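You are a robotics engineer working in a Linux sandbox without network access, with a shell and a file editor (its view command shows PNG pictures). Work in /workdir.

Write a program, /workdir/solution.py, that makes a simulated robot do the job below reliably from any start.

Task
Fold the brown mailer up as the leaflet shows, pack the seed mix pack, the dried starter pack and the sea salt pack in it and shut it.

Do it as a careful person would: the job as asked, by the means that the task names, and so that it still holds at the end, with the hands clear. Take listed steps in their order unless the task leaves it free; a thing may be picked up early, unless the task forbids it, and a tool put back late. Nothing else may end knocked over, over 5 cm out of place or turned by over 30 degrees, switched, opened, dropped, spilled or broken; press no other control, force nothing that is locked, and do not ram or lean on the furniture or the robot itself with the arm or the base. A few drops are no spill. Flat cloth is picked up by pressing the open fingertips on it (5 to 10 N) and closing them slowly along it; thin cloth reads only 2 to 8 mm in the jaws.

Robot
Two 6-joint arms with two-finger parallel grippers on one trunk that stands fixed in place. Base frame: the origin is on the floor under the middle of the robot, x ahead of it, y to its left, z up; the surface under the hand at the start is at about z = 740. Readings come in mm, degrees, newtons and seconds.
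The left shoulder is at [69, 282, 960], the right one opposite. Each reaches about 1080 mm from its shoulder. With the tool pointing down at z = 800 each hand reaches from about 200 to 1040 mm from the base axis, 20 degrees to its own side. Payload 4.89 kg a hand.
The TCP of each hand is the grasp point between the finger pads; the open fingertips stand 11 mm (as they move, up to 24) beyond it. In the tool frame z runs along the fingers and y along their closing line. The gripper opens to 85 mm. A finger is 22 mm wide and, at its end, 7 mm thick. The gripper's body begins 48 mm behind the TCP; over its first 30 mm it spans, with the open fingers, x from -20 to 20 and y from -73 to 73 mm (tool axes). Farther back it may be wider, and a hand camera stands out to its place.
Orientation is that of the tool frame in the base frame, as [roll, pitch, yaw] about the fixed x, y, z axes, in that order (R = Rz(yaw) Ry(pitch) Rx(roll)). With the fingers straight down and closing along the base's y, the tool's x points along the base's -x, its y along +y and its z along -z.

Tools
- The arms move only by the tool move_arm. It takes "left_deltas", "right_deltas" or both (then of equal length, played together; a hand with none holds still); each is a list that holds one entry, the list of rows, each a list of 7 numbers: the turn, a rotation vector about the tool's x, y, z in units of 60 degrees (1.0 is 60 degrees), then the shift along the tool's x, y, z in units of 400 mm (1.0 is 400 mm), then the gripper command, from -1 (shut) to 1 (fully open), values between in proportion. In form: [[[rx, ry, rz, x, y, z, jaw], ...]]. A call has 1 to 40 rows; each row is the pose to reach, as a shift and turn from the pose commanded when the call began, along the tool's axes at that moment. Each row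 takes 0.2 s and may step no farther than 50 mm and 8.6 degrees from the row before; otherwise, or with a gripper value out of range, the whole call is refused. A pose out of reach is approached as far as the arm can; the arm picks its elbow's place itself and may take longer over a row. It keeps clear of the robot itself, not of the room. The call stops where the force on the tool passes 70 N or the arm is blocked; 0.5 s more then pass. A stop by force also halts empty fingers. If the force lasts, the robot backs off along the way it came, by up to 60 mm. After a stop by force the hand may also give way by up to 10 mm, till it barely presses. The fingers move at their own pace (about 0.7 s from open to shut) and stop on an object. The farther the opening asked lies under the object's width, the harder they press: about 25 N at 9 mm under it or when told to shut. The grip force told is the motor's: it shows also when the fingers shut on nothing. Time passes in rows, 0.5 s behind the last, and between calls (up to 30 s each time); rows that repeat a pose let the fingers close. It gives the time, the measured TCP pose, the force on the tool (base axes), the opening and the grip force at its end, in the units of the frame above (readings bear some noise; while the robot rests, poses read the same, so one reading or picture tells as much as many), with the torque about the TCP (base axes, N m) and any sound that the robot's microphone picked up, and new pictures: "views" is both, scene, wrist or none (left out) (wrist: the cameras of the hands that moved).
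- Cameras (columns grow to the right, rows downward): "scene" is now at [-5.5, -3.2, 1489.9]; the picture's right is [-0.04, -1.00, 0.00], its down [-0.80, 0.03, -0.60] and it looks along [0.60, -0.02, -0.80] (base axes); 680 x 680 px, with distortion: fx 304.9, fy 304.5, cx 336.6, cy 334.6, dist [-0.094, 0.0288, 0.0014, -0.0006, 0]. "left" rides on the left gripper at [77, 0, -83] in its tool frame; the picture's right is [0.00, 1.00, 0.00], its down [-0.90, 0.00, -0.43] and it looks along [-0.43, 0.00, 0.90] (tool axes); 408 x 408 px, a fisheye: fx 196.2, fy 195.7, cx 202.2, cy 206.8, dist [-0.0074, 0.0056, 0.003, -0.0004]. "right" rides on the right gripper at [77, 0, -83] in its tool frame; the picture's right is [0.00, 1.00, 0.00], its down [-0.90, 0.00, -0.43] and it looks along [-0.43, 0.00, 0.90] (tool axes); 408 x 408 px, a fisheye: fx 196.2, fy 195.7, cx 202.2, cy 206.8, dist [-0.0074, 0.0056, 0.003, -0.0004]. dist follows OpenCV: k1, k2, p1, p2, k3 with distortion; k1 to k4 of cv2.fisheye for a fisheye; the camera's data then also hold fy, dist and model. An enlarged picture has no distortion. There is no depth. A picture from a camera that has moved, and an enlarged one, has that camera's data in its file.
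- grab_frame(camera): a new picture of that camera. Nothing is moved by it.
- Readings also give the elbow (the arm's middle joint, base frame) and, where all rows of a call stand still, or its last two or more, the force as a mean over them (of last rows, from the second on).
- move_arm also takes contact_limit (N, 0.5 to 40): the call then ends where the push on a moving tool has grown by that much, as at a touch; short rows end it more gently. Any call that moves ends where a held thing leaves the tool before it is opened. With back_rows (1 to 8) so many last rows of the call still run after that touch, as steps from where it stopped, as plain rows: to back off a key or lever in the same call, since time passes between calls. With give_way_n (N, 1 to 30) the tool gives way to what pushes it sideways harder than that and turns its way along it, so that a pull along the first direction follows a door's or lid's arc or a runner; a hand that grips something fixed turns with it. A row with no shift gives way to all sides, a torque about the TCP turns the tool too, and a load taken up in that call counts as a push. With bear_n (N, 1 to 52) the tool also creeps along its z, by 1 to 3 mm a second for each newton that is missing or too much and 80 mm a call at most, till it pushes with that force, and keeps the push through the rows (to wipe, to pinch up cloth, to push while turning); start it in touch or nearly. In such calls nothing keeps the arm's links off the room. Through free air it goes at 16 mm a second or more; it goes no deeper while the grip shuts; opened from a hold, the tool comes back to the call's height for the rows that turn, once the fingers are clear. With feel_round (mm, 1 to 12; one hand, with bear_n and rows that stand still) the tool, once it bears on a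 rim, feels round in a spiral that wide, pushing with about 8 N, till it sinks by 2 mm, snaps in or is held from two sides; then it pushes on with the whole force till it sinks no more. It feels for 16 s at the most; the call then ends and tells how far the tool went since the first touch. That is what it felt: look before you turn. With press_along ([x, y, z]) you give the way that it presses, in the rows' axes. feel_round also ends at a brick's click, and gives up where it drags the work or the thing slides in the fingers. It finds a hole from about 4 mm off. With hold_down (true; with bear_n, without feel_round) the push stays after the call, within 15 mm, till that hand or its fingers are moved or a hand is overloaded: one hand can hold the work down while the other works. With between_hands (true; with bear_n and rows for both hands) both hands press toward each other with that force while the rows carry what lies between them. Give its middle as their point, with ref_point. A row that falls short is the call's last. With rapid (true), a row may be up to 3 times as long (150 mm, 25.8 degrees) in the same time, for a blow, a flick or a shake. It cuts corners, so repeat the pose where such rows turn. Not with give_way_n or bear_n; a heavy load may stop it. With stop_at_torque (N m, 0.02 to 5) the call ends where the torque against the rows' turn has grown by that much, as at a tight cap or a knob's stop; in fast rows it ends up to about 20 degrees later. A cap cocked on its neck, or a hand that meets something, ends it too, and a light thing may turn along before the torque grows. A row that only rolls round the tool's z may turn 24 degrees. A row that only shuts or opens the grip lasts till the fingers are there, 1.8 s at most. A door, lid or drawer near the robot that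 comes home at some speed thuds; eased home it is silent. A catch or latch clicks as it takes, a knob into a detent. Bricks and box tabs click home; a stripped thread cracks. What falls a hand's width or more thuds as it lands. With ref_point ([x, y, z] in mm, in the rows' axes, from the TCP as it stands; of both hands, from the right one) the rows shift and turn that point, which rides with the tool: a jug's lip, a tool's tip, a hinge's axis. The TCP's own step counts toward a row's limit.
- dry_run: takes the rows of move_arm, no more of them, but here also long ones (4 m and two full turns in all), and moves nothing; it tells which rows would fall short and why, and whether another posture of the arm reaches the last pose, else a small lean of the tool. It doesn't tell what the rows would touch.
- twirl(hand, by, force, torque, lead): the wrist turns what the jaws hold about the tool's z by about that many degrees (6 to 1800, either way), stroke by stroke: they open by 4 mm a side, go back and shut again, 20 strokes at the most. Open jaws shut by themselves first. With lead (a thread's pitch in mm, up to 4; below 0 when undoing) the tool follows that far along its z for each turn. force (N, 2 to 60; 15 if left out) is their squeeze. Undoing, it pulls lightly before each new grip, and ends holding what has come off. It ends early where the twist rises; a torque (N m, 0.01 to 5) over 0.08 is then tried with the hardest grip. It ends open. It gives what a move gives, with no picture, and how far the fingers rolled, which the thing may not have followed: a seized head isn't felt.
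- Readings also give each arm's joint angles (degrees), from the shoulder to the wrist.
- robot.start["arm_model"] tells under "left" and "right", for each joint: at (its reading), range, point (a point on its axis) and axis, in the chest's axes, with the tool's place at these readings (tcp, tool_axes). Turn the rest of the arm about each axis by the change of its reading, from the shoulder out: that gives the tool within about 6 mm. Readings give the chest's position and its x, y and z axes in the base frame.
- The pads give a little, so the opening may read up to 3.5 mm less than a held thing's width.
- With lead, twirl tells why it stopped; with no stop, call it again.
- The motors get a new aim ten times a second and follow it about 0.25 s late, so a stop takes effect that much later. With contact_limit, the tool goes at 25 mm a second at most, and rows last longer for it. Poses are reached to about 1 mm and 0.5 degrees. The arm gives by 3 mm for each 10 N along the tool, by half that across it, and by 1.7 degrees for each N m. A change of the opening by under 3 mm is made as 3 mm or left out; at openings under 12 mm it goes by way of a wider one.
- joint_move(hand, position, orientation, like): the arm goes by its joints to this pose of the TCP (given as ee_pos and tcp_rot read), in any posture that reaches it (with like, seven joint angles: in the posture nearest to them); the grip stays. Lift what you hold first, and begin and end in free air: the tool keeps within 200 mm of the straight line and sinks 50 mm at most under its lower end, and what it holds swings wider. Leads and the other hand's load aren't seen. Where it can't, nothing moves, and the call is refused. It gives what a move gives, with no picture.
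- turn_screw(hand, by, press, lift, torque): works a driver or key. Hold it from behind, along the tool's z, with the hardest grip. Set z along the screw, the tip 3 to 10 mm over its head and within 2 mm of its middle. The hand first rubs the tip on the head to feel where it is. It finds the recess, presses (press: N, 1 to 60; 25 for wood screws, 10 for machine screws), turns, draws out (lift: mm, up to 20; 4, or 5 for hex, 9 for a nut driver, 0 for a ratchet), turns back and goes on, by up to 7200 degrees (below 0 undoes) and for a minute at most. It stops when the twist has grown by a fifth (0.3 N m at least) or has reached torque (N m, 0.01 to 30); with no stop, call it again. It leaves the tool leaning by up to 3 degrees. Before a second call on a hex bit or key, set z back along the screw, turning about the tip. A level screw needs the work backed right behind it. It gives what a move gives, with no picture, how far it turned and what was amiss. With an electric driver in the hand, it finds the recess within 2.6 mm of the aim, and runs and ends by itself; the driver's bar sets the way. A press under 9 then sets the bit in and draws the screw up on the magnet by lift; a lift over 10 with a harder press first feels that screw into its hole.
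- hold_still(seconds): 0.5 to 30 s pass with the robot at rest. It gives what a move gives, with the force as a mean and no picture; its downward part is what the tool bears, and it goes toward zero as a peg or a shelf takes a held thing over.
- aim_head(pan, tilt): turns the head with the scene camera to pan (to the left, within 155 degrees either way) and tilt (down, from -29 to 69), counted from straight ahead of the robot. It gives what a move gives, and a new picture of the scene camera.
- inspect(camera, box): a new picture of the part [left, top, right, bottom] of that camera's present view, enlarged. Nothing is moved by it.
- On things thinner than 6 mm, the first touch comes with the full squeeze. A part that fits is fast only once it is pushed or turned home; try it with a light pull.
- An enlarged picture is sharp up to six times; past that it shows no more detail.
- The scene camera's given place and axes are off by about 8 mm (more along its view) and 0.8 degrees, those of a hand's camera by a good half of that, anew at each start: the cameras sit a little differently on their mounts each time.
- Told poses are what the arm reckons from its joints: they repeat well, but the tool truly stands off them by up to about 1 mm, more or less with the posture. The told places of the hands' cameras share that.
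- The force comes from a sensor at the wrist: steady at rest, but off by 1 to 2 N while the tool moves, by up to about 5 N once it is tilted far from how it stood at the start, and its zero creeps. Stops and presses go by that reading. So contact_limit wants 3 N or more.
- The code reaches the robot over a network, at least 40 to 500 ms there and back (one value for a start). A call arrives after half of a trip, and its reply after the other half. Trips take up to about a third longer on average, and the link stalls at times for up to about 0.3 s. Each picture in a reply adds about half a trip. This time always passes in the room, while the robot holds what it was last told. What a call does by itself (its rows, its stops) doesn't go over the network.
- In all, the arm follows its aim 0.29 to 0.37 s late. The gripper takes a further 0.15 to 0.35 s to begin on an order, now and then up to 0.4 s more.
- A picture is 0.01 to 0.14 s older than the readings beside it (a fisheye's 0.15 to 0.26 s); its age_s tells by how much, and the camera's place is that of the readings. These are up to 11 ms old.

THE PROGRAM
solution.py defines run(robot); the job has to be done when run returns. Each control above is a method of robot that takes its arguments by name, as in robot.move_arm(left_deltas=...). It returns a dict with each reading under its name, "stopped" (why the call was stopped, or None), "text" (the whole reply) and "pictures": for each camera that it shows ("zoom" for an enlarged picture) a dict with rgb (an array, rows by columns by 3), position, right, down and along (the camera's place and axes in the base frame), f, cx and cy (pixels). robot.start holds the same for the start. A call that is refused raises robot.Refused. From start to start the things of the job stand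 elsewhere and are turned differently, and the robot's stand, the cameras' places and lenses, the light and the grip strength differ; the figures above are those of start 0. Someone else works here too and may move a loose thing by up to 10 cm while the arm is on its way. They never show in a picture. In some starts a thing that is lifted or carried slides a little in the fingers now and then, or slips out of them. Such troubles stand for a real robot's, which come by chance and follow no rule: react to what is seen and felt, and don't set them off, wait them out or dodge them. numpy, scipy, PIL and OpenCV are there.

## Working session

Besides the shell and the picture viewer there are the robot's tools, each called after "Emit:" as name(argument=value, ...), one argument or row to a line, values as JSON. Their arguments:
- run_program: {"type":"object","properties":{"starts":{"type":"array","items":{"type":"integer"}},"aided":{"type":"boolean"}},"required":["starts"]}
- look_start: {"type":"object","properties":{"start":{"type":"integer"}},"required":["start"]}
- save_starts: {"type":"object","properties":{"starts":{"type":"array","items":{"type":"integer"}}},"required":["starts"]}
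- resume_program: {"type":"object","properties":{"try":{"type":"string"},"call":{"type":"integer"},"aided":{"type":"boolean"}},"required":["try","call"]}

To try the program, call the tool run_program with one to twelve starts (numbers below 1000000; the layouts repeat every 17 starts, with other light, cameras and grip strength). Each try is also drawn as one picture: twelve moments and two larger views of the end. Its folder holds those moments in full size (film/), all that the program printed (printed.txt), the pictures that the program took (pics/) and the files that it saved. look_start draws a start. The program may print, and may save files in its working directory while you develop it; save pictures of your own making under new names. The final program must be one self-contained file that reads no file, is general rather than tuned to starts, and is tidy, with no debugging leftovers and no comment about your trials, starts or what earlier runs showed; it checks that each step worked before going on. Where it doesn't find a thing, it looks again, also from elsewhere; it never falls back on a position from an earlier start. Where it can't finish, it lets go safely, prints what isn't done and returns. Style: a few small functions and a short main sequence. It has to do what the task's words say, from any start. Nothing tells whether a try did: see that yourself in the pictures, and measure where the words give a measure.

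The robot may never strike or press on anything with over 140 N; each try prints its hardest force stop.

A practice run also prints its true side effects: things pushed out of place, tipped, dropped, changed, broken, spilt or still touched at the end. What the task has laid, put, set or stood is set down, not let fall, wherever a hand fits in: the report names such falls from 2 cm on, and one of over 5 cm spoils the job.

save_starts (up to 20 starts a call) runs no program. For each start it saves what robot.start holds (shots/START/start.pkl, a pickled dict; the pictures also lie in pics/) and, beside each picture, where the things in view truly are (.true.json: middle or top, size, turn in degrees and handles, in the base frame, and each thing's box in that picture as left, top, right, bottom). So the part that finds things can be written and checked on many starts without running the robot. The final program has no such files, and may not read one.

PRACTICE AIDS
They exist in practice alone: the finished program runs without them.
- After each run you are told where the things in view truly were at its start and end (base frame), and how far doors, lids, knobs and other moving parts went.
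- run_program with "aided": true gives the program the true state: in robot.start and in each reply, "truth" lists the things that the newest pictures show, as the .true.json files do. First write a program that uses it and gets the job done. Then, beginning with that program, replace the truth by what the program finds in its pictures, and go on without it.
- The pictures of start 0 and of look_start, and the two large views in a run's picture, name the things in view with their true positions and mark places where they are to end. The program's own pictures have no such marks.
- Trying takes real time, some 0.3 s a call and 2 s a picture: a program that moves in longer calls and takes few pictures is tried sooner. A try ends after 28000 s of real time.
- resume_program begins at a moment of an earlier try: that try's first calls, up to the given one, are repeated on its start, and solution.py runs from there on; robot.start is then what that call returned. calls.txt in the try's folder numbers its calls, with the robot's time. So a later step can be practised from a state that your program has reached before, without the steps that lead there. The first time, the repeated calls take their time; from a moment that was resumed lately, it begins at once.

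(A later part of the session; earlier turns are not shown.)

```bash
cd /workdir && cat src/c_rig.py src/d_setup.py
```

```text
# ---------------------------------------------------------------- the robot

def reach(jaw):
    """How far the fingertips stand beyond the TCP at this opening."""
    return np.sqrt(57.15**2 - (jaw / 2 - 5.3)**2) - 33.2


def lean(angle, side):
    """The way from the fingertips to the wrist, leaning out to one side."""
    return np.array([side * sin(angle), 0, cos(angle)])


class Rig:
    """The robot and what it knows: the mailer's pose M, the table's edge, its cameras' true places.

    A waypoint is (pose of the TCP in the base frame, opening of the jaws).
    """

    def __init__(self, robot):
        self.robot, self.last = robot, robot.start
        self.aim = {side: (self.measured(side), self.width(side)) for side in HAND}
        self.fixes = {camera: np.zeros(6) for camera in ('scene', 'left', 'right')}
        self.M = on_table(0, 0, -90)
        self.edge = self.scene = None
        self.clicks = 0

    def measured(self, side):
        R = Rotation.from_euler('xyz', self.last[HAND[side] + '_tcp_rot'], degrees=True).as_matrix()
        return pose(R, self.last[HAND[side] + '_ee_pos'])

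    def width(self, side):
        return self.last[HAND[side] + '_width']

    def force(self, side):
        return np.array(self.last[HAND[side] + '_force']) @ self.M[:3, :3]

    def tip(self, side):
        return apply(np.linalg.inv(self.M) @ self.measured(side), (0, 0, reach(self.width(side))))

    def at(self, point, back=UP, camera=(0, -1, 0), spot=(0, 0), jaw=0, frame=None):
        """The waypoint that puts a spot (tool x, y) of the fingertips' plane on a point.

        back is the way to the wrist, camera the side on which the hand's camera stands out.
        """
        z = -unit(back)
        x = unit(camera - z * np.dot(camera, z))
        R = np.column_stack([x, np.cross(z, x), z])
        return (self.M if frame is None else frame) @ pose(R, point - R @ (*spot, reach(jaw))), jaw

    def shifted(self, waypoint, shift):
        return pose(np.eye(3), self.M[:3, :3] @ shift) @ waypoint[0], waypoint[1]

    def move(self, side, way, **options):
        return self.move_all({side: way}, **options)

    def move_all(self, ways, step=40, carrying=False, **options):
        """Take the hands through their waypoints together. False if a touch or a loss ended it."""
        rows = {side: [self.aim[side]] for side in ways}
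        for goals in zip(*(way if isinstance(way, list) else [way] for way in ways.values())):
            starts = [rows[side][-1][0] for side in ways]
            gaps = np.array([gap(start, goal[0]) for start, goal in zip(starts, goals)])
            count = max(1, int(np.ceil((gaps / (step, 8)).max())))
            for side, start, (goal, jaw) in zip(ways, starts, goals):
                rows[side] += [(blend(start, goal, (i + 1) / count), jaw) for i in range(count)]
        for first in range(1, len(rows[side]), 40):
            stopped = self.play({side: r[first:first + 40] for side, r in rows.items()}, options)
            if 'held thing left' in stopped and not carrying:
                done = first + int(stopped.split('row ')[1].split()[0]) - 1
                return self.move_all({side: r[done:] for side, r in rows.items()}, step, **options)
            if 'held thing left' in stopped or (stopped and 'contact_limit' in options):
                return False
            if stopped or 'out of reach' in self.last['text']:
                raise Failed('a move fell short: ' + (stopped or 'out of reach'))
        return True

    def play(self, rows, options):
        """One call of move_arm; gives why it stopped, or ''."""
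        deltas = {}
        for side, way in rows.items():
            T = self.aim[side][0]
            deltas[HAND[side] + '_deltas'] = [[
                [*(turn_between(T, goal) / np.radians(60)).tolist(),
                 *((goal[:3, 3] - T[:3, 3]) @ T[:3, :3] / 400).tolist(), float(min(jaw / 42.5 - 1, 1))]
                for goal, jaw in way]]
        self.last = self.robot.move_arm(**deltas, **options)
        self.clicks += self.last['text'].partition('heard:')[2].count('click')
        for side, way in rows.items():
            (goal, jaw), measured = way[-1], self.measured(side)
            if self.last['stopped'] or 'bear_n' in options:
                goal = measured
            elif np.linalg.norm(self.force(side)) < 3:
                goal = measured if gap(goal, measured)[0] > 2.5 else blend(goal, measured, 0.4)
            self.aim[side] = goal, jaw
        return self.last['stopped'] or ''

    def press(self, side, force, jaw, rows=4, **options):
        """Bear straight down with this force from where the hand stands."""
        T = self.aim[side][0]
        self.play({side: [(T, jaw)] * rows}, dict(options, bear_n=force, press_along=(-T[2, :3]).tolist()))

    def rise(self, side, height=160):
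        if self.tip(side)[2] < height - 5:
            self.move(side, self.shifted(self.aim[side], UP * (height - self.tip(side)[2])))

    def scene_view(self, point, half=115):
        """An enlarged picture of the scene camera round a point of the base frame."""
        u, v = np.clip(self.scene.project(point), half, len(self.scene.log) - half).astype(int).tolist()
        reply = self.robot.inspect(camera='scene', box=[u - half, v - half, u + half, v + half])
        return View(reply['pictures']['zoom'], 'scene', np.eye(3), self.fixes)

    def hand_view(self, side, way):
        """Go that way, come to rest and take a picture with the hand's camera."""
        self.move(side, way + way[-1:] * 3)
        reply = self.robot.grab_frame(camera=HAND[side])
        return View(reply['pictures'][HAND[side]], HAND[side], self.measured(side)[:3, :3], self.fixes)


# ---------------------------------------------------------------- finding the things

BASE = on_table(0, 0, 0)
NEAR = np.array([-1.0, 0.0, 0.0])
MIDDLE = np.array([0.0, 58.0, 0.0])


def clear_view(rig, x=450):
    """Both hands up and out to their sides."""
    for side in HAND:
        rig.rise(side)
    rig.move_all({side: [rig.at((x, -520 * side, 270), camera=NEAR, jaw=85, frame=BASE)] * 2 for side in HAND})


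def calibrate(rig):
    """Measure the cameras' true places on the flat mailer, seen with each hand turned three ways."""
    x, y, _ = apply(rig.M, MIDDLE)
    views, before = [rig.scene_view((x, y, TABLE))], dict(rig.fixes)
    for side in HAND:
        for back, out, turn in ((0, 220, -1), (70, 70, 0), (0, -80, 1)):
            point = min(x, 720) - back, -side * max(out - side * y, -80), 200
            camera = (0, side * turn, 0) if turn else NEAR
            views.append(rig.hand_view(side, [rig.at(point, camera=camera, jaw=85, frame=BASE)]))
        clear_view(rig)
    M, share = fit(views, rig.M, outline(FLAT), calibrate=True)
    if share > 0.6:
        rig.M = M
    else:
        rig.fixes.update(before)
    return share > 0.6


def survey(rig):
    """Find the flat mailer and the table's edge."""
    for x, tilt in ((450, 50), (350, 45), (520, 55)):
        clear_view(rig, x)
        rig.scene = View(rig.robot.aim_head(pan=0, tilt=tilt)['pictures']['scene'], 'scene', np.eye(3), rig.fixes)
        wide = rig.scene_view((650, 0, TABLE), 230)
        M = search(wide, on_table(650, 0, 0), outline(FLAT, step=12), 320, range(0, 360, 3), 4)
        rig.M, share = fit([wide], M, outline(FLAT))
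        if share > 0.25 and calibrate(rig):
            rig.edge = find_table_edge(wide)
            if rig.edge:
                return
    raise Failed('the flat mailer was not found')


def locate(rig, parts, sides=(LEFT, RIGHT)):
    """Find the mailer anew by these parts of its outline; gives how far it has moved."""
    edges = outline(parts, sides)
    for attempt in range(3):
        view = rig.scene_view(apply(rig.M, MIDDLE), 140 if attempt else 115)
        M = search(view, rig.M, edges, 130, range(-45, 46, 3)) if attempt else rig.M
        M, share = fit([view], M, edges)
        if share > (0.4 if attempt else 0.6):
            moved, rig.M = gap(M, rig.M), M
            return moved[0] + 2 * moved[1]
        if attempt:
            clear_view(rig)
    raise Failed('the mailer is lost from sight')


def packs_on_table(rig):
    """The poses of the packs that the scene camera sees on the table."""
    packs = {}
    for y in (380, -380, 0):
        view = rig.scene_view((rig.edge + 200, y, TABLE), 115)
        for name in PACKS.keys() - packs.keys():
            P = find_pack(view, name, (rig.edge - 30, rig.edge + 560), (y - 290, y + 290))
            if P is not None:
                packs[name] = P
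        if len(packs) == len(PACKS):
            break
    return packs


# ---------------------------------------------------------------- handling the packs

def side_of(P):
    return LEFT if P[1, 3] > 0 else RIGHT


def pick(rig, side, name, P, depth=5):
    """Grip a pack across its width and lift it just clear of the others. False if it is not there."""
    width = PACKS[name][2]
    way = [rig.at((*P[:2, 3], 160), camera=NEAR, jaw=width + 24, frame=BASE)]
    for attempt in range(4):
        view = rig.hand_view(side, way)
        seen = find_pack(view, name, P[0, 3] + (-150, 150), P[1, 3] + (-150, 150))
        if seen is None:
            return False
        steady, P = attempt and gap(seen, P)[0] < 5, seen

        def over(z, jaw=width + 24):
            return rig.at((0, 0, z), camera=(-np.sign(P[0, 0]), 0, 0), jaw=jaw, frame=P)

        way = [over(34)]
        if steady:
            break
    if not rig.move(side, over(depth + 4), step=6, contact_limit=9):
        return False
    grip = over(depth, width)[0]
    rig.move(side, [(grip, width + 10)] * 2 + [(grip, width - 6)] * 5)
    return carry(rig, side, name, [rig.shifted(rig.aim[side], 21 * UP)], step=12)


def carry(rig, side, name, way, **options):
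    """Take a gripped pack along the waypoints. False if it is no longer in the jaws."""
    width = PACKS[name][2]
    rig.move(side, [(T, width - 6) for T, _ in way], carrying=True, **options)
    return abs(rig.width(side) - width + 0.5) < 3 and 'held thing left' not in (rig.last['stopped'] or '')


def let_go(rig, side, jaw):
    rig.move(side, [(rig.aim[side][0], jaw)] * 4)


def free_spot(rig, P, others, swept):
    """The nearest place on the same side of the table that is out of everything's way."""
    spots = grid(rig.edge + np.arange(70.0, 340, 15), np.sign(P[1, 3]) * np.arange(370.0, 475, 15), TABLE)
    for spot in sorted(spots.reshape(-1, 3), key=lambda spot: np.linalg.norm(spot - P[:3, 3])):
        if nearest(spot, swept) > 80 and all(np.linalg.norm(spot - Q[:3, 3]) > 125 for Q in others):
            return spot
    raise Failed('there is no free place for a pack')


def nearest(point, points):
    return np.linalg.norm(points - point, axis=1).min()


def make_room(rig):
    """Move aside the packs that lie where the mailer will be turned and folded."""
    for attempt in range(9):
        clear_view(rig, 450 if attempt % 2 == 0 else 350)
        locate(rig, FLAT)
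        packs = packs_on_table(rig)
        swept = np.vstack([apply(M, outline(FLAT)[0]) for M in tow_path(rig)])
        near = [name for name, P in packs.items() if abs(P[1, 3]) < 340 or nearest(P[:3, 3], swept) < 60]
        if not near and len(packs) == len(PACKS):
            return
        for name in near[:1]:
            P = packs.pop(name)
            side, width = side_of(P), PACKS[name][2]
            spot = free_spot(rig, P, packs.values(), swept)
            way = [rig.at((*spot[:2], z), camera=NEAR, jaw=width, frame=BASE) for z in (26, 5.5)]
            if pick(rig, side, name, P) and carry(rig, side, name, way[:1], step=25):
                carry(rig, side, name, way[1:], step=6)
            let_go(rig, side, width + 20)
    raise Failed('the packs could not all be found and moved aside')


# ---------------------------------------------------------------- turning the flat mailer

TOW_POINTS = [(side * x, y) for side in HAND for x, y in ((220, 0), (135, -98), (122, 208), (0, 290))]


def fold_place(rig):
    """Where the mailer is folded: lid away from the robot, front wall over the table's edge."""
    return on_table(rig.edge + 92, 0, -90)


def tow_path(rig):
    """The poses on the way to the folding place: first shifted, then turned about the middle."""
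    start, end = apply(rig.M, MIDDLE), apply(fold_place(rig), MIDDLE)
    turn = (-90 - yaw_of(rig.M) + 180) % 360 - 180
    path = [(middle, 0) for middle in np.linspace(start, end, 2 + int(np.linalg.norm(end - start) / 20))]
    path += [(end, angle) for angle in np.linspace(0, turn, 2 + int(abs(turn) / 5))[1:]]
    return [on_table(*middle[:2], yaw_of(rig.M) + angle) @ pose(np.eye(3), -MIDDLE) for middle, angle in path]


def tow(rig):
    """Press a fingertip of each hand on the mailer and tow it a stretch of its way."""
    path = tow_path(rig)[:9]

    def merit(pair):
        left, right = (np.array([apply(M, (*point, 0)) for M in path]) for point in pair)
        x = np.c_[left[:, 0], right[:, 0]]
        good = (x.min(1) > rig.edge + 18) & (x.max(1) < 860) & (left[:, 1] - right[:, 1] > 220)
        return np.argmin(np.append(good, False)), np.linalg.norm(left[0] - right[0])

    pair = max(((a, b) for a in TOW_POINTS for b in TOW_POINTS), key=merit)
    points = dict(zip((LEFT, RIGHT), pair))
    poses = path[:max(merit(pair)[0], 1)]

    def finger(side, M, z):
        return rig.at((*apply(M, (*points[side], 0))[:2], z), camera=NEAR, frame=BASE)

    rig.move_all({side: [finger(side, rig.M, z) for z in (90, 22)] for side in HAND})
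    rig.move_all({side: finger(side, rig.M, 0) for side in HAND}, step=5, contact_limit=5)
    rig.move_all({side: [rig.aim[side]] * 3 for side in HAND}, bear_n=12)
    rig.move_all({side: [finger(side, M, rig.tip(side)[2]) for M in poses] for side in HAND},
                 step=20, contact_limit=25)
    rig.move_all({side: rig.shifted(rig.aim[side], 90 * UP) for side in HAND})
    rig.M = poses[-1]


def place_mailer(rig):
    for attempt in range(16):
        locate(rig, FLAT)
        x, y = rig.M[:2, 3] - fold_place(rig)[:2, 3]
        if abs(x) < 7 and abs(y) < 25 and gap(rig.M, fold_place(rig))[1] < 2.5:
            return
        tow(rig)
    raise Failed("the mailer could not be brought to the table's edge")
```

```bash
cd /workdir && cat src/e_fold.py
```

```text
# ---------------------------------------------------------------- folding the box

def park(rig, side):
    rig.rise(side)
    rig.move(side, rig.at((side * 230, 0, 170), lean(10, side)))


def hold(rig, side, point, parts, force=30, back=UP, jaw=60, sides=(LEFT, RIGHT)):
    """Pin the mailer to the table with one hand, and see by these parts where it lies now."""
    for attempt in range(3):
        rig.rise(side)
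        rig.move(side, [rig.at((*point, z), back, jaw=jaw) for z in (160, 14)])
        rig.move(side, rig.at((*point, -1), back, jaw=jaw), step=3, contact_limit=3)
        rig.press(side, force, jaw, hold_down=True)
        if locate(rig, parts, sides) < 12:
            return
    raise Failed('the mailer could not be held down')


def feel_edge(rig, side, start, inward, on_top):
    """Feel for the card's edge from just outside it; gives where it was met, relative to start."""
    rig.move(side, rig.shifted(start, -7 * inward + 6 * on_top * UP))
    if on_top:
        rig.move(side, rig.shifted(start, -7 * inward - 4 * UP), step=2, contact_limit=3)
    free = rig.force(side)
    for depth in np.arange(-3.4, 8, 1.4):
        height = rig.aim[side][0][2, 3] - start[0][2, 3]
        rig.move(side, [rig.shifted(start, depth * inward + height * UP)] * 3, step=2,
                 **({'bear_n': 1.5} if on_top else {}))
        if (free - rig.force(side)) @ inward > 3:
            break
    return (rig.measured(side) - start[0])[:3, 3] @ rig.M[:3, :3]


def pry(rig, side, start, inward, length, top=60, on_top=True):
    """Lift a flat panel by friction on its cut edge, along its arc. Gives where its edge was."""
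    inward = np.array(inward, float)
    found = feel_edge(rig, side, start, inward, on_top)

    def arc(angle, push=2):
        return rig.shifted(start, found + length * inward + (length - push) * (sin(angle) * UP - cos(angle) * inward))

    rig.move(side, [arc(0, 1.4)] * 2 + [arc(angle) for angle in (5, 14, 25, 37, 49, 60) if angle <= top])
    if on_top:
        rig.move(side, rig.shifted(rig.aim[side], -(length * (1 - cos(top)) + 14) * inward))
    return found


def lies_flat(rig, x, y):
    """Whether there is still card at this place of the flat mailer."""
    return card_at(rig.scene_view(apply(rig.M, MIDDLE)), rig.M, (x, y, CARD))


def crease_back_ear(rig, side):
    """Fold a back ear right over, so that it springs back to about upright."""
    def finger(x, z, tilt=0):
        return rig.at((side * x, 96, z), lean(tilt, side), (side, 0, 0), (-11, 0))

    up = [finger(106.4 + 59 * cos(a), max(3, 59 * sin(a) - 16)) for a in range(20, 91, 10)]
    over = [finger(105 + 45 * cos(a) + 1.4 * sin(a), 1.4 + 45 * sin(a) - 1.4 * cos(a), (a - 90) / 4)
            for a in (*range(100, 161, 10), 168)]
    for attempt in range(3):
        rig.rise(side, 100)
        rig.move(side, finger(175, 100))
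        pry(rig, side, finger(164, 0), (-side, 0, 0), 59)
        rig.move(side, [finger(172, 12), finger(170, 3)] + up + over, step=10)
        rig.move(side, over[::-1] + [finger(125, 45), finger(135, 45)], step=12)
        park(rig, side)
        if not lies_flat(rig, side * 150, 85):
            return
    raise Failed('a back ear would not come up')


def crease_front_wall(rig):
    """Lift the front wall where it juts over the table's edge and fold it well past upright."""
    def finger(y, z):
        return rig.at((30, y, z), spot=(-11, 0))

    def on_wall(a):
        point = 30, -64 - 56 * cos(a) - 1.4 * sin(a), 1.4 + 56 * sin(a) - 1.4 * cos(a)
        return rig.at(point, lean(np.interp(a, (60, 110), (0, 18)), RIGHT), spot=(-11, 0))

    for attempt in range(3):
        rig.move(RIGHT, [rig.shifted(finger(-150, 120), (150, 0, 0)), finger(-150, 80), finger(-145, 10)])
        hinge = -63 + pry(rig, RIGHT, finger(-135, -13), (0, 1, 0), 71, 25, on_top=False)[1]
        up = [finger(hinge - 71 * cos(a), min(56, 71 * sin(a) - 15)) for a in range(30, 81, 5)]
        rig.move(RIGHT, up + [on_wall(a) for a in (*range(100, 146, 10), 146)], step=8)
        rig.move(RIGHT, [on_wall(a) for a in range(146, 89, -10)] + [finger(-100, 50)], step=10)
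        park(rig, RIGHT)
        if not lies_flat(rig, 60, -90):
            return
    raise Failed('the front wall would not come up')


def crease_front_ear(rig, side):
    """Sweep a front ear inward and squeeze it against the standing front wall."""
    def jaws(x, pad, jaw, z=42):
        return rig.at((side * x, -64 + pad - jaw / 2, z), lean(18, side), (side, 0, 0), jaw=jaw)

    closing = [jaws(80, 10 + 2 * i, 10 + 8 * i) for i in range(4, 0, -1)]
    for attempt in range(3):
        rig.rise(side, 100)
        rig.move(side, [jaws(150, -55, 0, 100), jaws(150, -55, 0)])
        rig.move(side, [jaws(150, -20, 0), jaws(152, 3, 0), jaws(141, 20, 0)] + [jaws(141, 20, 50)] * 4
                 + [jaws(80, 20, 50)], step=10)
        rig.move(side, closing + [jaws(80, 10, 11)] * 5)
        rig.move(side, closing[::-1] + [jaws(80, 20, 50)] * 4 + [jaws(140, 20, 50), jaws(145, 20, 50, 100)], step=10)
        if not card_at(rig.hand_view(side, [jaws(145, 100, 85, 110)]), rig.M, (side * 140, -82, 45)):
            return
    raise Failed('a front ear would not fold in')


def crease_side(rig, side):
    """Lift a side panel and fold it past upright, so that it stays off the table."""
    def finger(x, z, tilt=45):
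        return rig.at((side * x, 0, z), lean(tilt, side), spot=(0, side * 7.25))

    for attempt in range(3):
        rig.rise(side)
        rig.move(side, rig.at((side * 270, 0, 110)))
        pry(rig, side, finger(255, 0, 0), (-side, 0, 0), 72)
        rig.move(side, [finger(270, 40, 38), finger(266, 11, 38), finger(240, 11, 38), finger(225, 30, 42),
                        finger(196, 84), finger(152, 112), finger(105, 118), finger(75, 108)], step=10)
        rig.move(side, [finger(105, 120), finger(152, 112), finger(200, 90), finger(250, 90), finger(250, 150)], step=20)
        if not lies_flat(rig, side * 245, -40):
            return
    raise Failed('a side wall would not come up')


def stand_walls(rig):
    """Draw the back wall up with the left hand and hold both walls upright by their left ears."""
    def jaws(y, z, tilt, jaw=85, spot=42.5):
        return rig.at((-103, y, z), lean(8, LEFT) + (0, sin(tilt), 0), (-1, 0, 0), (0, spot), jaw)

    rig.rise(LEFT)
    rig.move(LEFT, [jaws(142, 110, 12), jaws(142, 28, 12)])
    rig.move(LEFT, [jaws(64 + 67.6 * cos(a) - 27 * sin(a), 1.4 + 67.6 * sin(a) + 27 * cos(a), 12)
                    for a in range(0, 86, 5)], step=8)
    rig.move(LEFT, [jaws(0, 72, 0, 85, 0)] * 2, step=3)
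    for jaw in (70, 55, 40):
        rig.move(LEFT, [jaws((85 - jaw) / 18, 83.5 - reach(jaw), 0, jaw, 0)] * 4)
    require(rig.force(LEFT)[2] > 2.5, 'the front and back walls are not held upright')


def roll_side(rig, side):
    """Roll a side panel over the ears and down inside the box."""
    def jaws(x, z, tilt=45, jaw=64):
        return rig.at((side * x, 0, z), lean(tilt, side), spot=(0, side * jaw / 2), jaw=jaw)

    rig.rise(side)
    rig.move(side, [jaws(250, 200), jaws(245, 90)])
    rig.move(side, [jaws(202, 81), jaws(157, 108), jaws(110, 115), jaws(85, 110, 46), jaws(68, 101, 46),
                    jaws(59, 89, 37), jaws(55, 77, 27, 63), jaws(57, 62, 18, 56), jaws(63, 50, 11, 48)], step=9)


def lock_side(rig, side):
    """Squeeze the doubled wall together and press it down with the palm till its tabs click home."""
    def jaws(z, jaw):
        return rig.at((side * 110, -15, z), (0, sin(12), cos(12)), spot=(0, -side * jaw / 2), jaw=jaw)

    def shut(z):
        return [(jaws(z, 9)[0], 0)] * 3

    rig.clicks = 0
    stages = (42, 44), (35, 38), (28, 32), (22, 28), (22, 22), (22, 16), (22, 10)
    rig.move(side, [jaws(*stage) for stage in stages for _ in range(3)] + shut(22))
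    for z in (12, 20, 12, 20):
        if rig.width(side) > 11:
            rig.move(side, shut(z))
    rig.move(side, shut(11), step=5)
    for force in (38, 38, 22, 38, 22, 38, 12, 38):
        rig.press(side, force, 0, rows=6)
        rig.press(side, 38, 12, rows=6)
        if rig.clicks >= 2:
            break
    rig.press(side, 30, 15, rows=6)
    rig.move(side, [jaws(22, 16)] * 2, step=8)
    require(rig.clicks, 'the tabs of a side wall would not click home')


def clamp_side(rig, side):
    rig.move(side, [rig.at((side * 104.5, 0, 22), jaw=20)] + [rig.at((side * 104.5, 0, 22))] * 5)


def level_side(rig, side):
    """Press the inner edge of a locked wall right down, and check that it stands at its height."""
    def finger(z):
        return rig.at((side * 100, -10, z), lean(12, -side), (side, 0, 0))

    rig.move(side, [finger(160), finger(86)])
    rig.move(side, finger(68), step=3, contact_limit=4)
    rig.press(side, 22, 0)
    require(abs(rig.tip(side)[2] - WALL) < 5, 'a side wall does not stand as it should')
    park(rig, side)


def fold_box(rig):
    for side in (RIGHT, LEFT):
        hold(rig, -side, (-side * 30, 100), FLAT[:3] + FLAT[4:])
        crease_back_ear(rig, side)
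        park(rig, -side)
    hold(rig, LEFT, (-25, 30), ('side', 'lid'), 35, (0, sin(30), cos(30)), 85)
    crease_front_wall(rig)
    locate(rig, ('side', 'lid'))
    crease_front_ear(rig, RIGHT)
    park(rig, RIGHT)
    park(rig, LEFT)
    hold(rig, RIGHT, (25, 30), ('side', 'lid'), 35, (0, sin(30), cos(30)), 85)
    crease_front_ear(rig, LEFT)
    park(rig, LEFT)
    park(rig, RIGHT)
    hold(rig, LEFT, (-20, 0), ('side', 'lid'))
    crease_side(rig, RIGHT)
    park(rig, LEFT)
    hold(rig, RIGHT, (25, 0), ('side', 'lid'), 35, sides=(LEFT,))
    stand_walls(rig)
    roll_side(rig, RIGHT)
    lock_side(rig, RIGHT)
    clamp_side(rig, RIGHT)
    park(rig, LEFT)
    locate(rig, ('box front', 'side'), (LEFT,))
    crease_side(rig, LEFT)
    roll_side(rig, LEFT)
    lock_side(rig, LEFT)
    let_go(rig, RIGHT, 24)
    for side in HAND:
        park(rig, side)
    for side in HAND:
        level_side(rig, side)
```

```bash
cd /workdir && cat src/f_pack.py src/g_lid.py src/z_main.py
```

```text
# ---------------------------------------------------------------- packing

def packs_in_box(rig, side):
    """The poses of the packs that a hand's camera sees inside the box."""
    rig.rise(side)
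    view = rig.hand_view(side, [rig.at((side * 200, 0, 160), jaw=85), rig.at((0, 3, 150), jaw=85)])
    x, y = rig.M[:2, 3]
    seen = {name: find_pack(view, name, (x - 75, x + 75), (y - 115, y + 115)) for name in PACKS}
    park(rig, side)
    return {name: P for name, P in seen.items() if P is not None}


def put_in(rig, side, name, P, place):
    """Carry a pack over the side wall and set it down at its place across the box."""
    width, tilt = PACKS[name][2], 16 * np.sign(place)

    def over(x, z, tilt=tilt):
        return rig.at((x, 3, z + width / 2 * abs(sin(tilt))), lean(tilt, LEFT), jaw=width)

    if not pick(rig, side, name, P, 5 if place else 7):
        return let_go(rig, side, width + 24)
    x, y, _ = apply(np.linalg.inv(rig.M), P[:3, 3])
    way = [over(side * 250, 30, 0), over(side * 230, 105), over(0.6 * place, 105), over(0.9 * place, 45)]
    if abs(x) < 250:
        way.insert(0, rig.at((side * 250, y, 30), jaw=width))
    if carry(rig, side, name, way, step=25):
        carry(rig, side, name, [over(place, 8.3 if place else 20.5)], step=6, contact_limit=10)
    let_go(rig, side, width + 4)
    if abs(rig.tip(side)[0]) < 100:
        rig.move(side, [(over(x, z)[0], width + 4) for x, z in ((0.9 * place, 45), (0.5 * place, 150))], step=15)


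def pack_box(rig):
    for name, place in zip(PACKS, (58, -58, 0)):
        side = LEFT
        for attempt in range(4):
            clear_view(rig)
            locate(rig, FOLDED)
            P = packs_on_table(rig).get(name)
            if P is not None:
                side = side_of(P)
                put_in(rig, side, name, P, place)
            if name in packs_in_box(rig, side):
                break
        else:
            raise Failed(f'the {name} pack is not in the box')


# ---------------------------------------------------------------- shutting the lid

def lid_point(x, along, inside, tilt):
    """A point of the lid, this far along it from its hinge and off it inward, the lid tilted forward."""
    return np.array([x, 65.5 - along * sin(tilt) - inside * cos(tilt), 72.4 + along * cos(tilt) - inside * sin(tilt)])


def flap_point(x, along, bend, tilt, outside=1.4):
    return lid_point(x, 124.6 + along * cos(bend) + outside * sin(bend), along * sin(bend) - outside * cos(bend), tilt)


def at_wing(rig, side, bend, jaw=0, tilt=0, back=0):
    """The waypoint for pinching a wing of the lid from its upper, outer edge."""
    R = rot((1, 0, 0), tilt)
    out = R @ (side * cos(bend), -sin(bend), 0)
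    to_wrist = out * sin(26) + R @ UP * cos(26)
    return rig.at(lid_point(side * 97, 80, -1, tilt) + 42 * out + back * to_wrist, to_wrist, out, jaw=jaw)


def pinching(rig, side):
    return 1.5 < rig.width(side) < 6


def take_wing(rig, side):
    for attempt in range(3):
        rig.rise(side, 290)
        rig.move(side, [at_wing(rig, side, 0, 50, back=back) for back in (120, 60, 0)])
        rig.move(side, [at_wing(rig, side, 0, 20)] * 2 + [at_wing(rig, side, 0)] * 5)
        if pinching(rig, side):
            return
        rig.move(side, [at_wing(rig, side, 0, 85)] * 4 + [at_wing(rig, side, 0, 85, back=120)])
    raise Failed('a wing of the lid could not be taken')


def crease_flap(rig):
    """Fold the tuck flap forward while the left hand steadies the lid."""
    def finger(bend, off=0):
        spot = 11 if bend < 90 else 11 - (bend - 90) * 2.2, -6
        return rig.at(flap_point(-75, 50, bend, -0.5, 1.4 + off), lean(15, RIGHT), spot=spot)

    rig.move(RIGHT, [rig.at((150, 20, 300), lean(15, RIGHT)), rig.shifted(finger(0, 15), (15, 0, 55)), finger(0, 15)])
    rig.move(RIGHT, [finger(bend) for bend in (*range(0, 101, 10), 100, 100)], step=10)
    rig.move(RIGHT, [finger(bend) for bend in range(90, 29, -10)] + [rig.shifted(finger(30), (20, 0, 60))], step=12)
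    rig.move(RIGHT, rig.at((200, 66, 310), lean(20, RIGHT)))


def lower_lid(rig):
    """Fold both wings in, shifting the box to where the wrists have room, and bring the lid half down."""
    shift = np.array([0, max(590 - rig.M[0, 3], 20), 0])
    rig.move_all({side: [rig.shifted(at_wing(rig, side, bend), shift * bend / 91) for bend in range(7, 92, 6)]
                  for side in HAND})
    rig.M = rig.M @ pose(np.eye(3), shift)
    rig.move_all({side: [at_wing(rig, side, 91, tilt=tilt) for tilt in range(2, 47, 4)] for side in HAND})
    require(all(pinching(rig, side) for side in HAND), 'a wing of the lid slipped from the fingers')


def leave_wing(rig, side):
    rig.move(side, [at_wing(rig, side, 91, 16, 46)] * 4)
    clear = at_wing(rig, side, 91, 16, 46, back=85)
    rig.move(side, [clear, rig.shifted(clear, (side * 60, 0, 40)), rig.at((side * 170, -60, 230), lean(30, side))], step=25)


def start_wings(rig):
    """Let go of the wings one by one and push the lid on, so that the side walls keep them in."""
    def finger(tilt, off=0):
        return rig.at(lid_point(20, 105, -1.4 - off, tilt), lean(25, RIGHT), spot=(11, -6))

    leave_wing(rig, RIGHT)
    rig.move(RIGHT, [finger(44, 50), finger(44, 14)])
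    rig.move(RIGHT, finger(44, 3), step=4)
    leave_wing(rig, LEFT)
    rig.move(RIGHT, [finger(tilt) for tilt in range(46, 63, 4)], step=6)
    rig.move(RIGHT, [finger(tilt) for tilt in range(58, 33, -6)] + [finger(35, 30)], step=10)


def tuck_flap(rig):
    """With the right hand behind the box, fold the flap under and push the lid home with the left."""
    def backstop(y, z):
        return rig.at((5, y, z), (0.42, 0.38, 1), spot=(11, 0), jaw=85)

    def span(front, tilt, off=0):
        """One fingertip at front, the other on the lid."""
        rear = lid_point(-10, 85, -1.4 - off, tilt)
        back = np.cross((1, 0, 0), unit(rear - front)) - (0.36, 0, 0)
        return rig.at((front + rear) / 2, back, (-1, 0, 0), (11, 0), np.linalg.norm(rear - front))

    def on_flap(bend, tilt, off=0, above=2):
        return span(flap_point(-10, 46, bend, tilt, 1.4 + off), tilt, above)

    rig.move(RIGHT, [backstop(95, 170), backstop(82, 42)])
    rig.move(RIGHT, backstop(67, 42), step=4)
    rig.move(LEFT, [rig.shifted(on_flap(45, 40), 70 * UP)] * 2 + [on_flap(45, 40, 8, 6)])
    rig.move(LEFT, [on_flap(bend, 46) for bend in (50, 60, 70, 80, 90, 98, 106, 113) for _ in range(2)], step=8)
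    rig.move(LEFT, [on_flap(113, tilt, above=0) for tilt in (50, 54, 58, 61, 64)])
    home = (66, -60, 83), (69, -68, 82), (74, -76, 81), (80, -80, 80), (85, -82, 78), (90, -82, 76), (92, -82, 74)
    rig.move(LEFT, [span(np.array([-10.0, y, z]), tilt) for tilt, y, z in home], step=4)
    rig.move(LEFT, rig.shifted(rig.aim[LEFT], 30 * UP), step=6)
    rig.move(RIGHT, [backstop(85, 55), backstop(95, 170)])


def lies_flush(rig, side):
    """Whether, seen from this side, nothing of the lid stands out above the far side wall."""
    park(rig, side)
    view = rig.hand_view(side, [rig.at((side * 190, 0, 110), lean(50, side), jaw=85)])
    park(rig, side)
    return not card_at(view, rig.M, (-side * 97, -45, 85))


def shut_lid(rig):
    clear_view(rig)
    locate(rig, FOLDED)
    take_wing(rig, LEFT)
    crease_flap(rig)
    take_wing(rig, RIGHT)
    lower_lid(rig)
    start_wings(rig)
    tuck_flap(rig)
    require(lies_flush(rig, LEFT) and lies_flush(rig, RIGHT), 'the lid did not stay shut')


# ---------------------------------------------------------------- the job

def set_up(rig):
    survey(rig)
    make_room(rig)
    place_mailer(rig)
    clear_view(rig)
    calibrate(rig)


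def withdraw(rig, side):
    """Set down what the hand holds, let go and lift the hand clear."""
    rig.aim[side] = rig.measured(side), rig.aim[side][1]
    if rig.width(side) > max(40, rig.aim[side][1] + 3):
        rig.move(side, rig.shifted(rig.aim[side], (5 - rig.tip(side)[2]) * UP), step=6, contact_limit=6)
    let_go(rig, side, rig.width(side) + 14)
    rig.rise(side, 280)


STEPS = (('bringing the mailer into place', set_up), ('folding the box', fold_box),
         ('packing the three packs', pack_box), ('shutting the lid', shut_lid))


def run(robot):
    rig = Rig(robot)
    for done, (_, step) in enumerate(STEPS):
        try:
            step(rig)
        except (Failed, robot.Refused) as reason:
            print(f'Stopped: {reason}. Not done:', ', '.join(name for name, _ in STEPS[done:]))
            for side in HAND:
                with suppress(Failed, robot.Refused):
                    withdraw(rig, side)
            return
    print('The mailer is folded, packed and shut.')
```

```bash
cd /workdir && for f in dev/f.sh dev/b.sh dev/r.sh dev/wrap.py dev/e_all.py dev/e.py dev/sum.py dev/sub.py dev/p.sh dev/s.sh dev/l.sh dev/sheet.py; do echo "=== $f"; cat $f; done; ls runs/061_start9 runs/060_start13; cat runs/061_start9/show.txt | tail -30
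```

```text
=== dev/f.sh
#!/bin/bash
# final build
cd /workdir; cat src/*.py > solution.py; python3 -c "import ast;ast.parse(open('solution.py').read())"; wc -l solution.py
=== dev/b.sh
#!/bin/bash
# dev build: src + wrapper + experiment
cd /workdir; cat src/[a-y]_*.py dev/wrap.py ${1:-dev/e.py} > solution.py; python3 -c "import ast;ast.parse(open('solution.py').read())"
=== dev/r.sh
#!/bin/bash
# r.sh run_prefix call : dev build that resumes with the state saved at that call (use begin(robot, trace, *RESUME))
cd /workdir; f=$(ls -d runs/$1* | tail -1)/state.txt; st=$(awk -v n=$2 '$1==n' $f | tail -1 | cut -d' ' -f2-)
[ -z "$st" ] && echo NO STATE && exit 1
dev/b.sh; echo "RESUME = $2, json.loads('''$st''')" >> solution.py
=== dev/wrap.py

# ======================= dev wrapper =======================
import json, time as _time
np.set_printoptions(precision=1, suppress=True, linewidth=220)
class Spy:
    def __init__(self, robot, n=0): self._r, self.n = robot, n
    def __getattr__(self, k):
        f = getattr(self._r, k)
        if k in ('start', 'Refused'): return f
        def call(**a):
            r = f(**a); self.n += 1
            if 'truth' in r and r['truth']: self.truth = {t['name'].replace('brown mailer ', ''): t for t in r['truth']}
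            for t in r.get('truth') or []:
                if t['name'].endswith('pack') or t['name'] == 'brown mailer':
                    old = self.__dict__.setdefault('seen', {}).get(t['name']); self.seen[t['name']] = t['centre']
                    if old is not None and np.linalg.norm(np.subtract(old, t['centre'])) > 10: log('   >> c%d %s %s -> %s tilt %s' % (self.n, t['name'], np.round(old), np.round(t['centre']), t.get('tilt')), True)
            for l in r['text'].split('\n'):
                if any(w in l for w in ('sound', 'click', 'short', 'heard', 'thud', 'crack')): log('   !! c%d %s' % (self.n, l[:160]), True)
            return r
        return call
def log(t, show=False):
    open('log.txt', 'a').write(t + '\n')
    if show: open('show.txt', 'a').write(t + '\n')
_play = Rig.play
def play(self, rows, o):
    st = _play(self, rows, o)
    for s in rows:
        T, j = rows[s][-1]; goal = apply(np.linalg.inv(self.M) @ T, (0, 0, reach(j)))
        log('c%d t%.0f %s n%d %s goal %s at %s w%.1f F%s %s' % (self.robot.n, self.last['clock'], HAND[s][0], len(rows[s]), ','.join('%s=%s' % (k[:4], v) for k, v in o.items() if k != 'press_along'), goal, self.tip(s), self.width(s), self.force(s), st[30:70]))
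    return st
Rig.play = play
_fit = fit
def fit(views, M, edges, calibrate=False):
    r = _fit(views, M, edges, calibrate); log('   fit %s %.1f share %.2f' % (r[0][:2, 3], yaw_of(r[0]), r[1])); return r
HIDE = []
def state(rig):
    return dict(M=rig.M.tolist(), edge=rig.edge, fixes={k: v.tolist() for k, v in rig.fixes.items()}, jaw=[float(rig.aim[s][1]) for s in (LEFT, RIGHT)])
def report(rig, tag):
    if AIDED and rig.scene is not None:
        rig.robot.truth = {}
        rig.scene_view(apply(rig.M, (0, 30, 50)), 100)
        T = rig.robot.truth; m = T.get('brown mailer'); out = ''
        if m:
            y = m['yaw']
            for a, b in (('right inner wall', 'left inner wall'), ('right outer wall', 'left outer wall')):
                if a in T and b in T:
                    d = np.subtract(T[a]['pivot'], T[b]['pivot']); y = np.degrees(np.arctan2(d[1], d[0])); break
            out = 'true in M %s %.1f tilt %s |' % (apply(np.linalg.inv(rig.M), m['centre'])[:2], (y - yaw_of(rig.M) + 180) % 360 - 180, m.get('tilt'))
        out += ' '.join('%s=%.0f' % (''.join(w[0] for w in n.split()).upper(), t['now']) for n, t in sorted(T.items()) if 'now' in t and abs(t['now']) > 1.5 and not any(w in n for w in HIDE))
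        for w in ('right', 'left'):
            a = [T.get(w + k, {}).get('now') for k in (' outer wall', ' wall top', ' inner wall')]
            if None not in a and sum(a) > 240:
                a = np.cumsum(a); out += ' tab%s(%.1f,%.1f)' % (w[0], 108 + np.dot((71, 7, 72), cos(a)), 1.35 + np.dot((71, 7, 72), sin(a)))
        tag += ' ' + out
    log('c%d t%.0f %s' % (rig.robot.n, rig.last['clock'], tag), True)
    open('state.txt', 'a').write('%d %s\n' % (rig.robot.n, json.dumps(state(rig))))
def traced(name):
    f = globals()[name]
    def g(rig, *a, **k):
        label = '%s%s' % (name, tuple(x for x in a if isinstance(x, (int, str))) or '')
        try: r = f(rig, *a, **k)
        except Exception as e:
            report(rig, label + ' RAISED %s' % str(e)[:120]); raise
        report(rig, label + ('' if r is None or isinstance(r, np.ndarray) else ' -> %s' % (list(r) if isinstance(r, dict) else r,))); return r
    globals()[name] = g
def begin(robot, trace, n=0, st=None):
    global AIDED
    AIDED = 'truth' in robot.start
    for name in trace.split(): traced(name)
    rig = Rig(Spy(robot, n))
    if st:
        rig.M, rig.edge = np.array(st['M']), st['edge']; rig.fixes.update({k: np.array(v) for k, v in st['fixes'].items()})
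        for s, j in zip((LEFT, RIGHT), st['jaw']): rig.aim[s] = rig.aim[s][0], j
        rig.scene = View(rig.robot.grab_frame(camera='scene')['pictures']['scene'], 'scene', np.eye(3), rig.fixes)
    return rig
_card_at = card_at
def card_at(view, M, point):
    patch, grey = np.arange(-5.0, 6, 2.5), view.grey()
    b = np.nanmedian(view.sample(view.brown, apply(M, grid(patch, patch, 0) + point))) - grey[0] + grey[2]
    log('   card %s %s %.2f' % (view.camera, point, b), True); return _card_at(view, M, point)
def DEV_before(rig, side, jaws):
    card_at(rig.hand_view(side, [jaws(145, 100, 85, 110)]), rig.M, (side * 140, -82, 45))
import pickle
_calibrate = calibrate
def calibrate(rig):
    global fit
    keep = fit
    def spy(views, M, edges, calibrate=False):
        if calibrate: pickle.dump(dict(views=[(v.picture, v.camera, v.mount[:3, :3]) for v in views], M=M, truth=getattr(rig.robot, 'truth', None)), open('calib%d.pkl' % rig.robot.n, 'wb'))
        return keep(views, M, edges, calibrate)
    fit = spy
    try: return _calibrate(rig)
    finally: fit = keep
def run(robot):
    import traceback
    try: go(robot); print('DONE')
    except Failed as e: print('FAILED', e)
    except Exception: print(traceback.format_exc()[-600:])
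=== dev/e_all.py
def go(robot):
    rig = begin(robot, 'survey make_room place_mailer calibrate crease_back_ear crease_front_wall crease_front_ear crease_side stand_walls roll_side lock_side put_in packs_in_box take_wing crease_flap lower_lid start_wings tuck_flap shut_lid')
    survey(rig); make_room(rig); place_mailer(rig); clear_view(rig); calibrate(rig)
    fold_box(rig); HIDE.append('ear')
    pack_box(rig); HIDE.extend(['outer','top','inner']); shut_lid(rig)
=== dev/e.py
def go(robot):
    rig = begin(robot, 'lock_side level_side', *RESUME)
    HIDE.append('ear')
    lock_side(rig, LEFT)
    let_go(rig, RIGHT, 24)
    for side in HAND: park(rig, side)
    report(rig, 'free')
    for side in HAND: level_side(rig, side)
    print(open('show.txt').read())
=== dev/sum.py
import sys, glob, re
for d in sorted(sum((glob.glob('/workdir/runs/%s*' % a) for a in sys.argv[1:]), [])):
    L = open(d + '/show.txt').read().split('\n'); out = []; last = 0; extra = []
    for l in L:
        m = re.match(r'c(\d+) t(\d+) (\w+)(\(.*?\))?', l)
        if m:
            n = int(m[1]); name = ''.join(w[0] for w in m[3].split('_'))
            e = re.search(r'true in M \[(.*?)\] (\S+)', l)
            err = ''
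            if e and m[3] in ('calibrate', 'stand_walls', 'lock_side', 'take_wing', 'lower_lid'):
                x, y = map(float, e[1].split()); err = '(%.0f,%.0f,%.0f)' % (x, y, float(e[2]))
            out.append('%s%d%s' % (name, n - last, err)); last = n
            if 'RAISED' in l: extra.append(l[:200])
        elif '!!' in l and 'click, click' not in l: extra.append(l.strip())
    print(d.split('/')[-1], ' '.join(out), *extra)
=== dev/sub.py
def sub(path, *pairs):
    s = open(path).read()
    for a, b in pairs:
        assert s.count(a) == 1, (path, a, s.count(a))
        s = s.replace(a, b)
    open(path, 'w').write(s)
=== dev/p.sh
#!/bin/bash
# p.sh RUNglob [pattern] : checkpoints
cd /workdir; n=${1:-$(ls runs | tail -1 | cut -d_ -f1)}; for d in runs/${n}*; do echo $d; grep -E "${2:-.}" $d/show.txt | cut -c1-${3:-200} | sed 's/  */ /g; s/\[ /[/g; s/true in M //; s/tilt 0 //'; done
=== dev/s.sh
#!/bin/bash
# s.sh run_dir_glob stepname [nth] : the calls of that step in each start
cd /workdir; for d in runs/$1*; do echo $d; awk -v s="$2" -v k=${3:-1} '{ if ($0 ~ /true in M|^c[0-9]+ t[0-9]+ [a-z_]{3,}/) { if (index($3, s)==1 && ++c==k) { printf "%s", buf; print; exit }; buf="" } else buf = buf $0 "\n" }' $d/log.txt | sed 's/  */ /g; s/\[ /[/g' | cut -c1-170; done
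=== dev/l.sh
#!/bin/bash
# l.sh run_dir_prefix from to : call log
cd /workdir; f=$(ls -d runs/$1* | tail -1)/log.txt; awk -v a=${2:-0} -v b=${3:-9999} '{if(substr($1,1,1)=="c")n=substr($1,2)+0; if(n>=a&&n<=b)print}' $f | sed 's/  */ /g; s/\[ /[/g'
=== dev/sheet.py
import sys,glob
from PIL import Image, ImageDraw
out=sys.argv[1]; cols=int(sys.argv[2]); size=int(sys.argv[3]); fs=sys.argv[4:]
rows=(len(fs)+cols-1)//cols
W=Image.new('RGB',(cols*size,rows*size))
for i,f in enumerate(fs):
    im=Image.open(f).convert('RGB'); k=size/max(im.size); im=im.resize((int(im.size[0]*k),int(im.size[1]*k)),Image.LANCZOS)
    ImageDraw.Draw(im).text((3,3),f.split('/')[-1],fill=(255,255,0))
    W.paste(im,((i%cols)*size,(i//cols)*size))
W.save(out)
runs/060_start13:
calib18.pkl
calib84.pkl
calls.txt
film
film.png
log.txt
pics
printed.txt
show.txt
solution.py
state.txt

runs/061_start9:
calls.txt
film
film.png
log.txt
pics
printed.txt
show.txt
solution.py
state.txt
   !! c281 heard: click, click
c284 t530 lock_side(-1,) true in M [-0.4 -2.7] -0.5 tilt 0 |LIW=93 LOW=90 LWT=86 RIW=94 ROW=90 RWT=86 tabr(101.5,0.9) tabl(100.3,0.9)
c290 t539 free true in M [-0.3 -0.7] -1.7 tilt 0 |LIW=93 LOW=90 LWT=86 RIW=94 ROW=90 RWT=85 tabr(100.3,1.0) tabl(100.4,0.9)
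c296 t551 level_side(1,) true in M [-0.3 -0.7] -1.7 tilt 0 |LIW=93 LOW=90 LWT=86 RIW=86 ROW=90 RWT=93 tabr(100.2,0.0) tabl(100.4,0.9)
c302 t562 level_side(-1,) true in M [-0.3 -0.7] -1.7 tilt 0 |LIW=86 LOW=90 LWT=93 RIW=86 ROW=90 RWT=93 tabr(100.2,0.0) tabl(100.2,0.0)
```

View /workdir/start0/pics/000_scene.png

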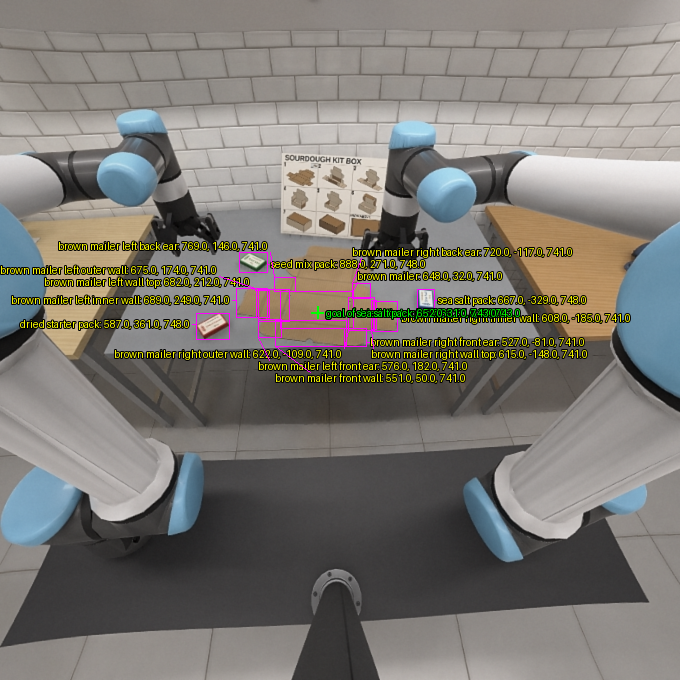

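```bash
cd /workdir && ls pics | head -50; ls runs/002_start0/pics runs/003_start0/pics | head -40; cat runs/054_start4/printed.txt | tail -30
```

```text
all.png
s.png
runs/002_start0/pics:
000_left.json
000_left.png
000_right.json
000_right.png
000_scene.json
000_scene.png
001_zoom.json
001_zoom.png
002_zoom.json
002_zoom.png

runs/003_start0/pics:
000_left.json
000_left.png
000_right.json
000_right.png
000_scene.json
000_scene.png
002_right.json
002_right.png
003_zoom.json
003_zoom.png
004_right.json
004_right.png
006_zoom.json
006_zoom.png
007_right.json
007_right.png
008_zoom.json
008_zoom.png
009_right.json
009_right.png
010_zoom.json
010_zoom.png
011_scene.json
011_scene.png
012_zoom.json
012_zoom.png
The mailer is folded, packed and shut.
```

```bash
cd /workdir && python3 dev/sheet.py pics/s.png 3 500 runs/002_start0/pics/00*_zoom.png runs/003_start0/pics/00[368]_zoom.png runs/003_start0/pics/010_zoom.png
```

```text
(no output)
```

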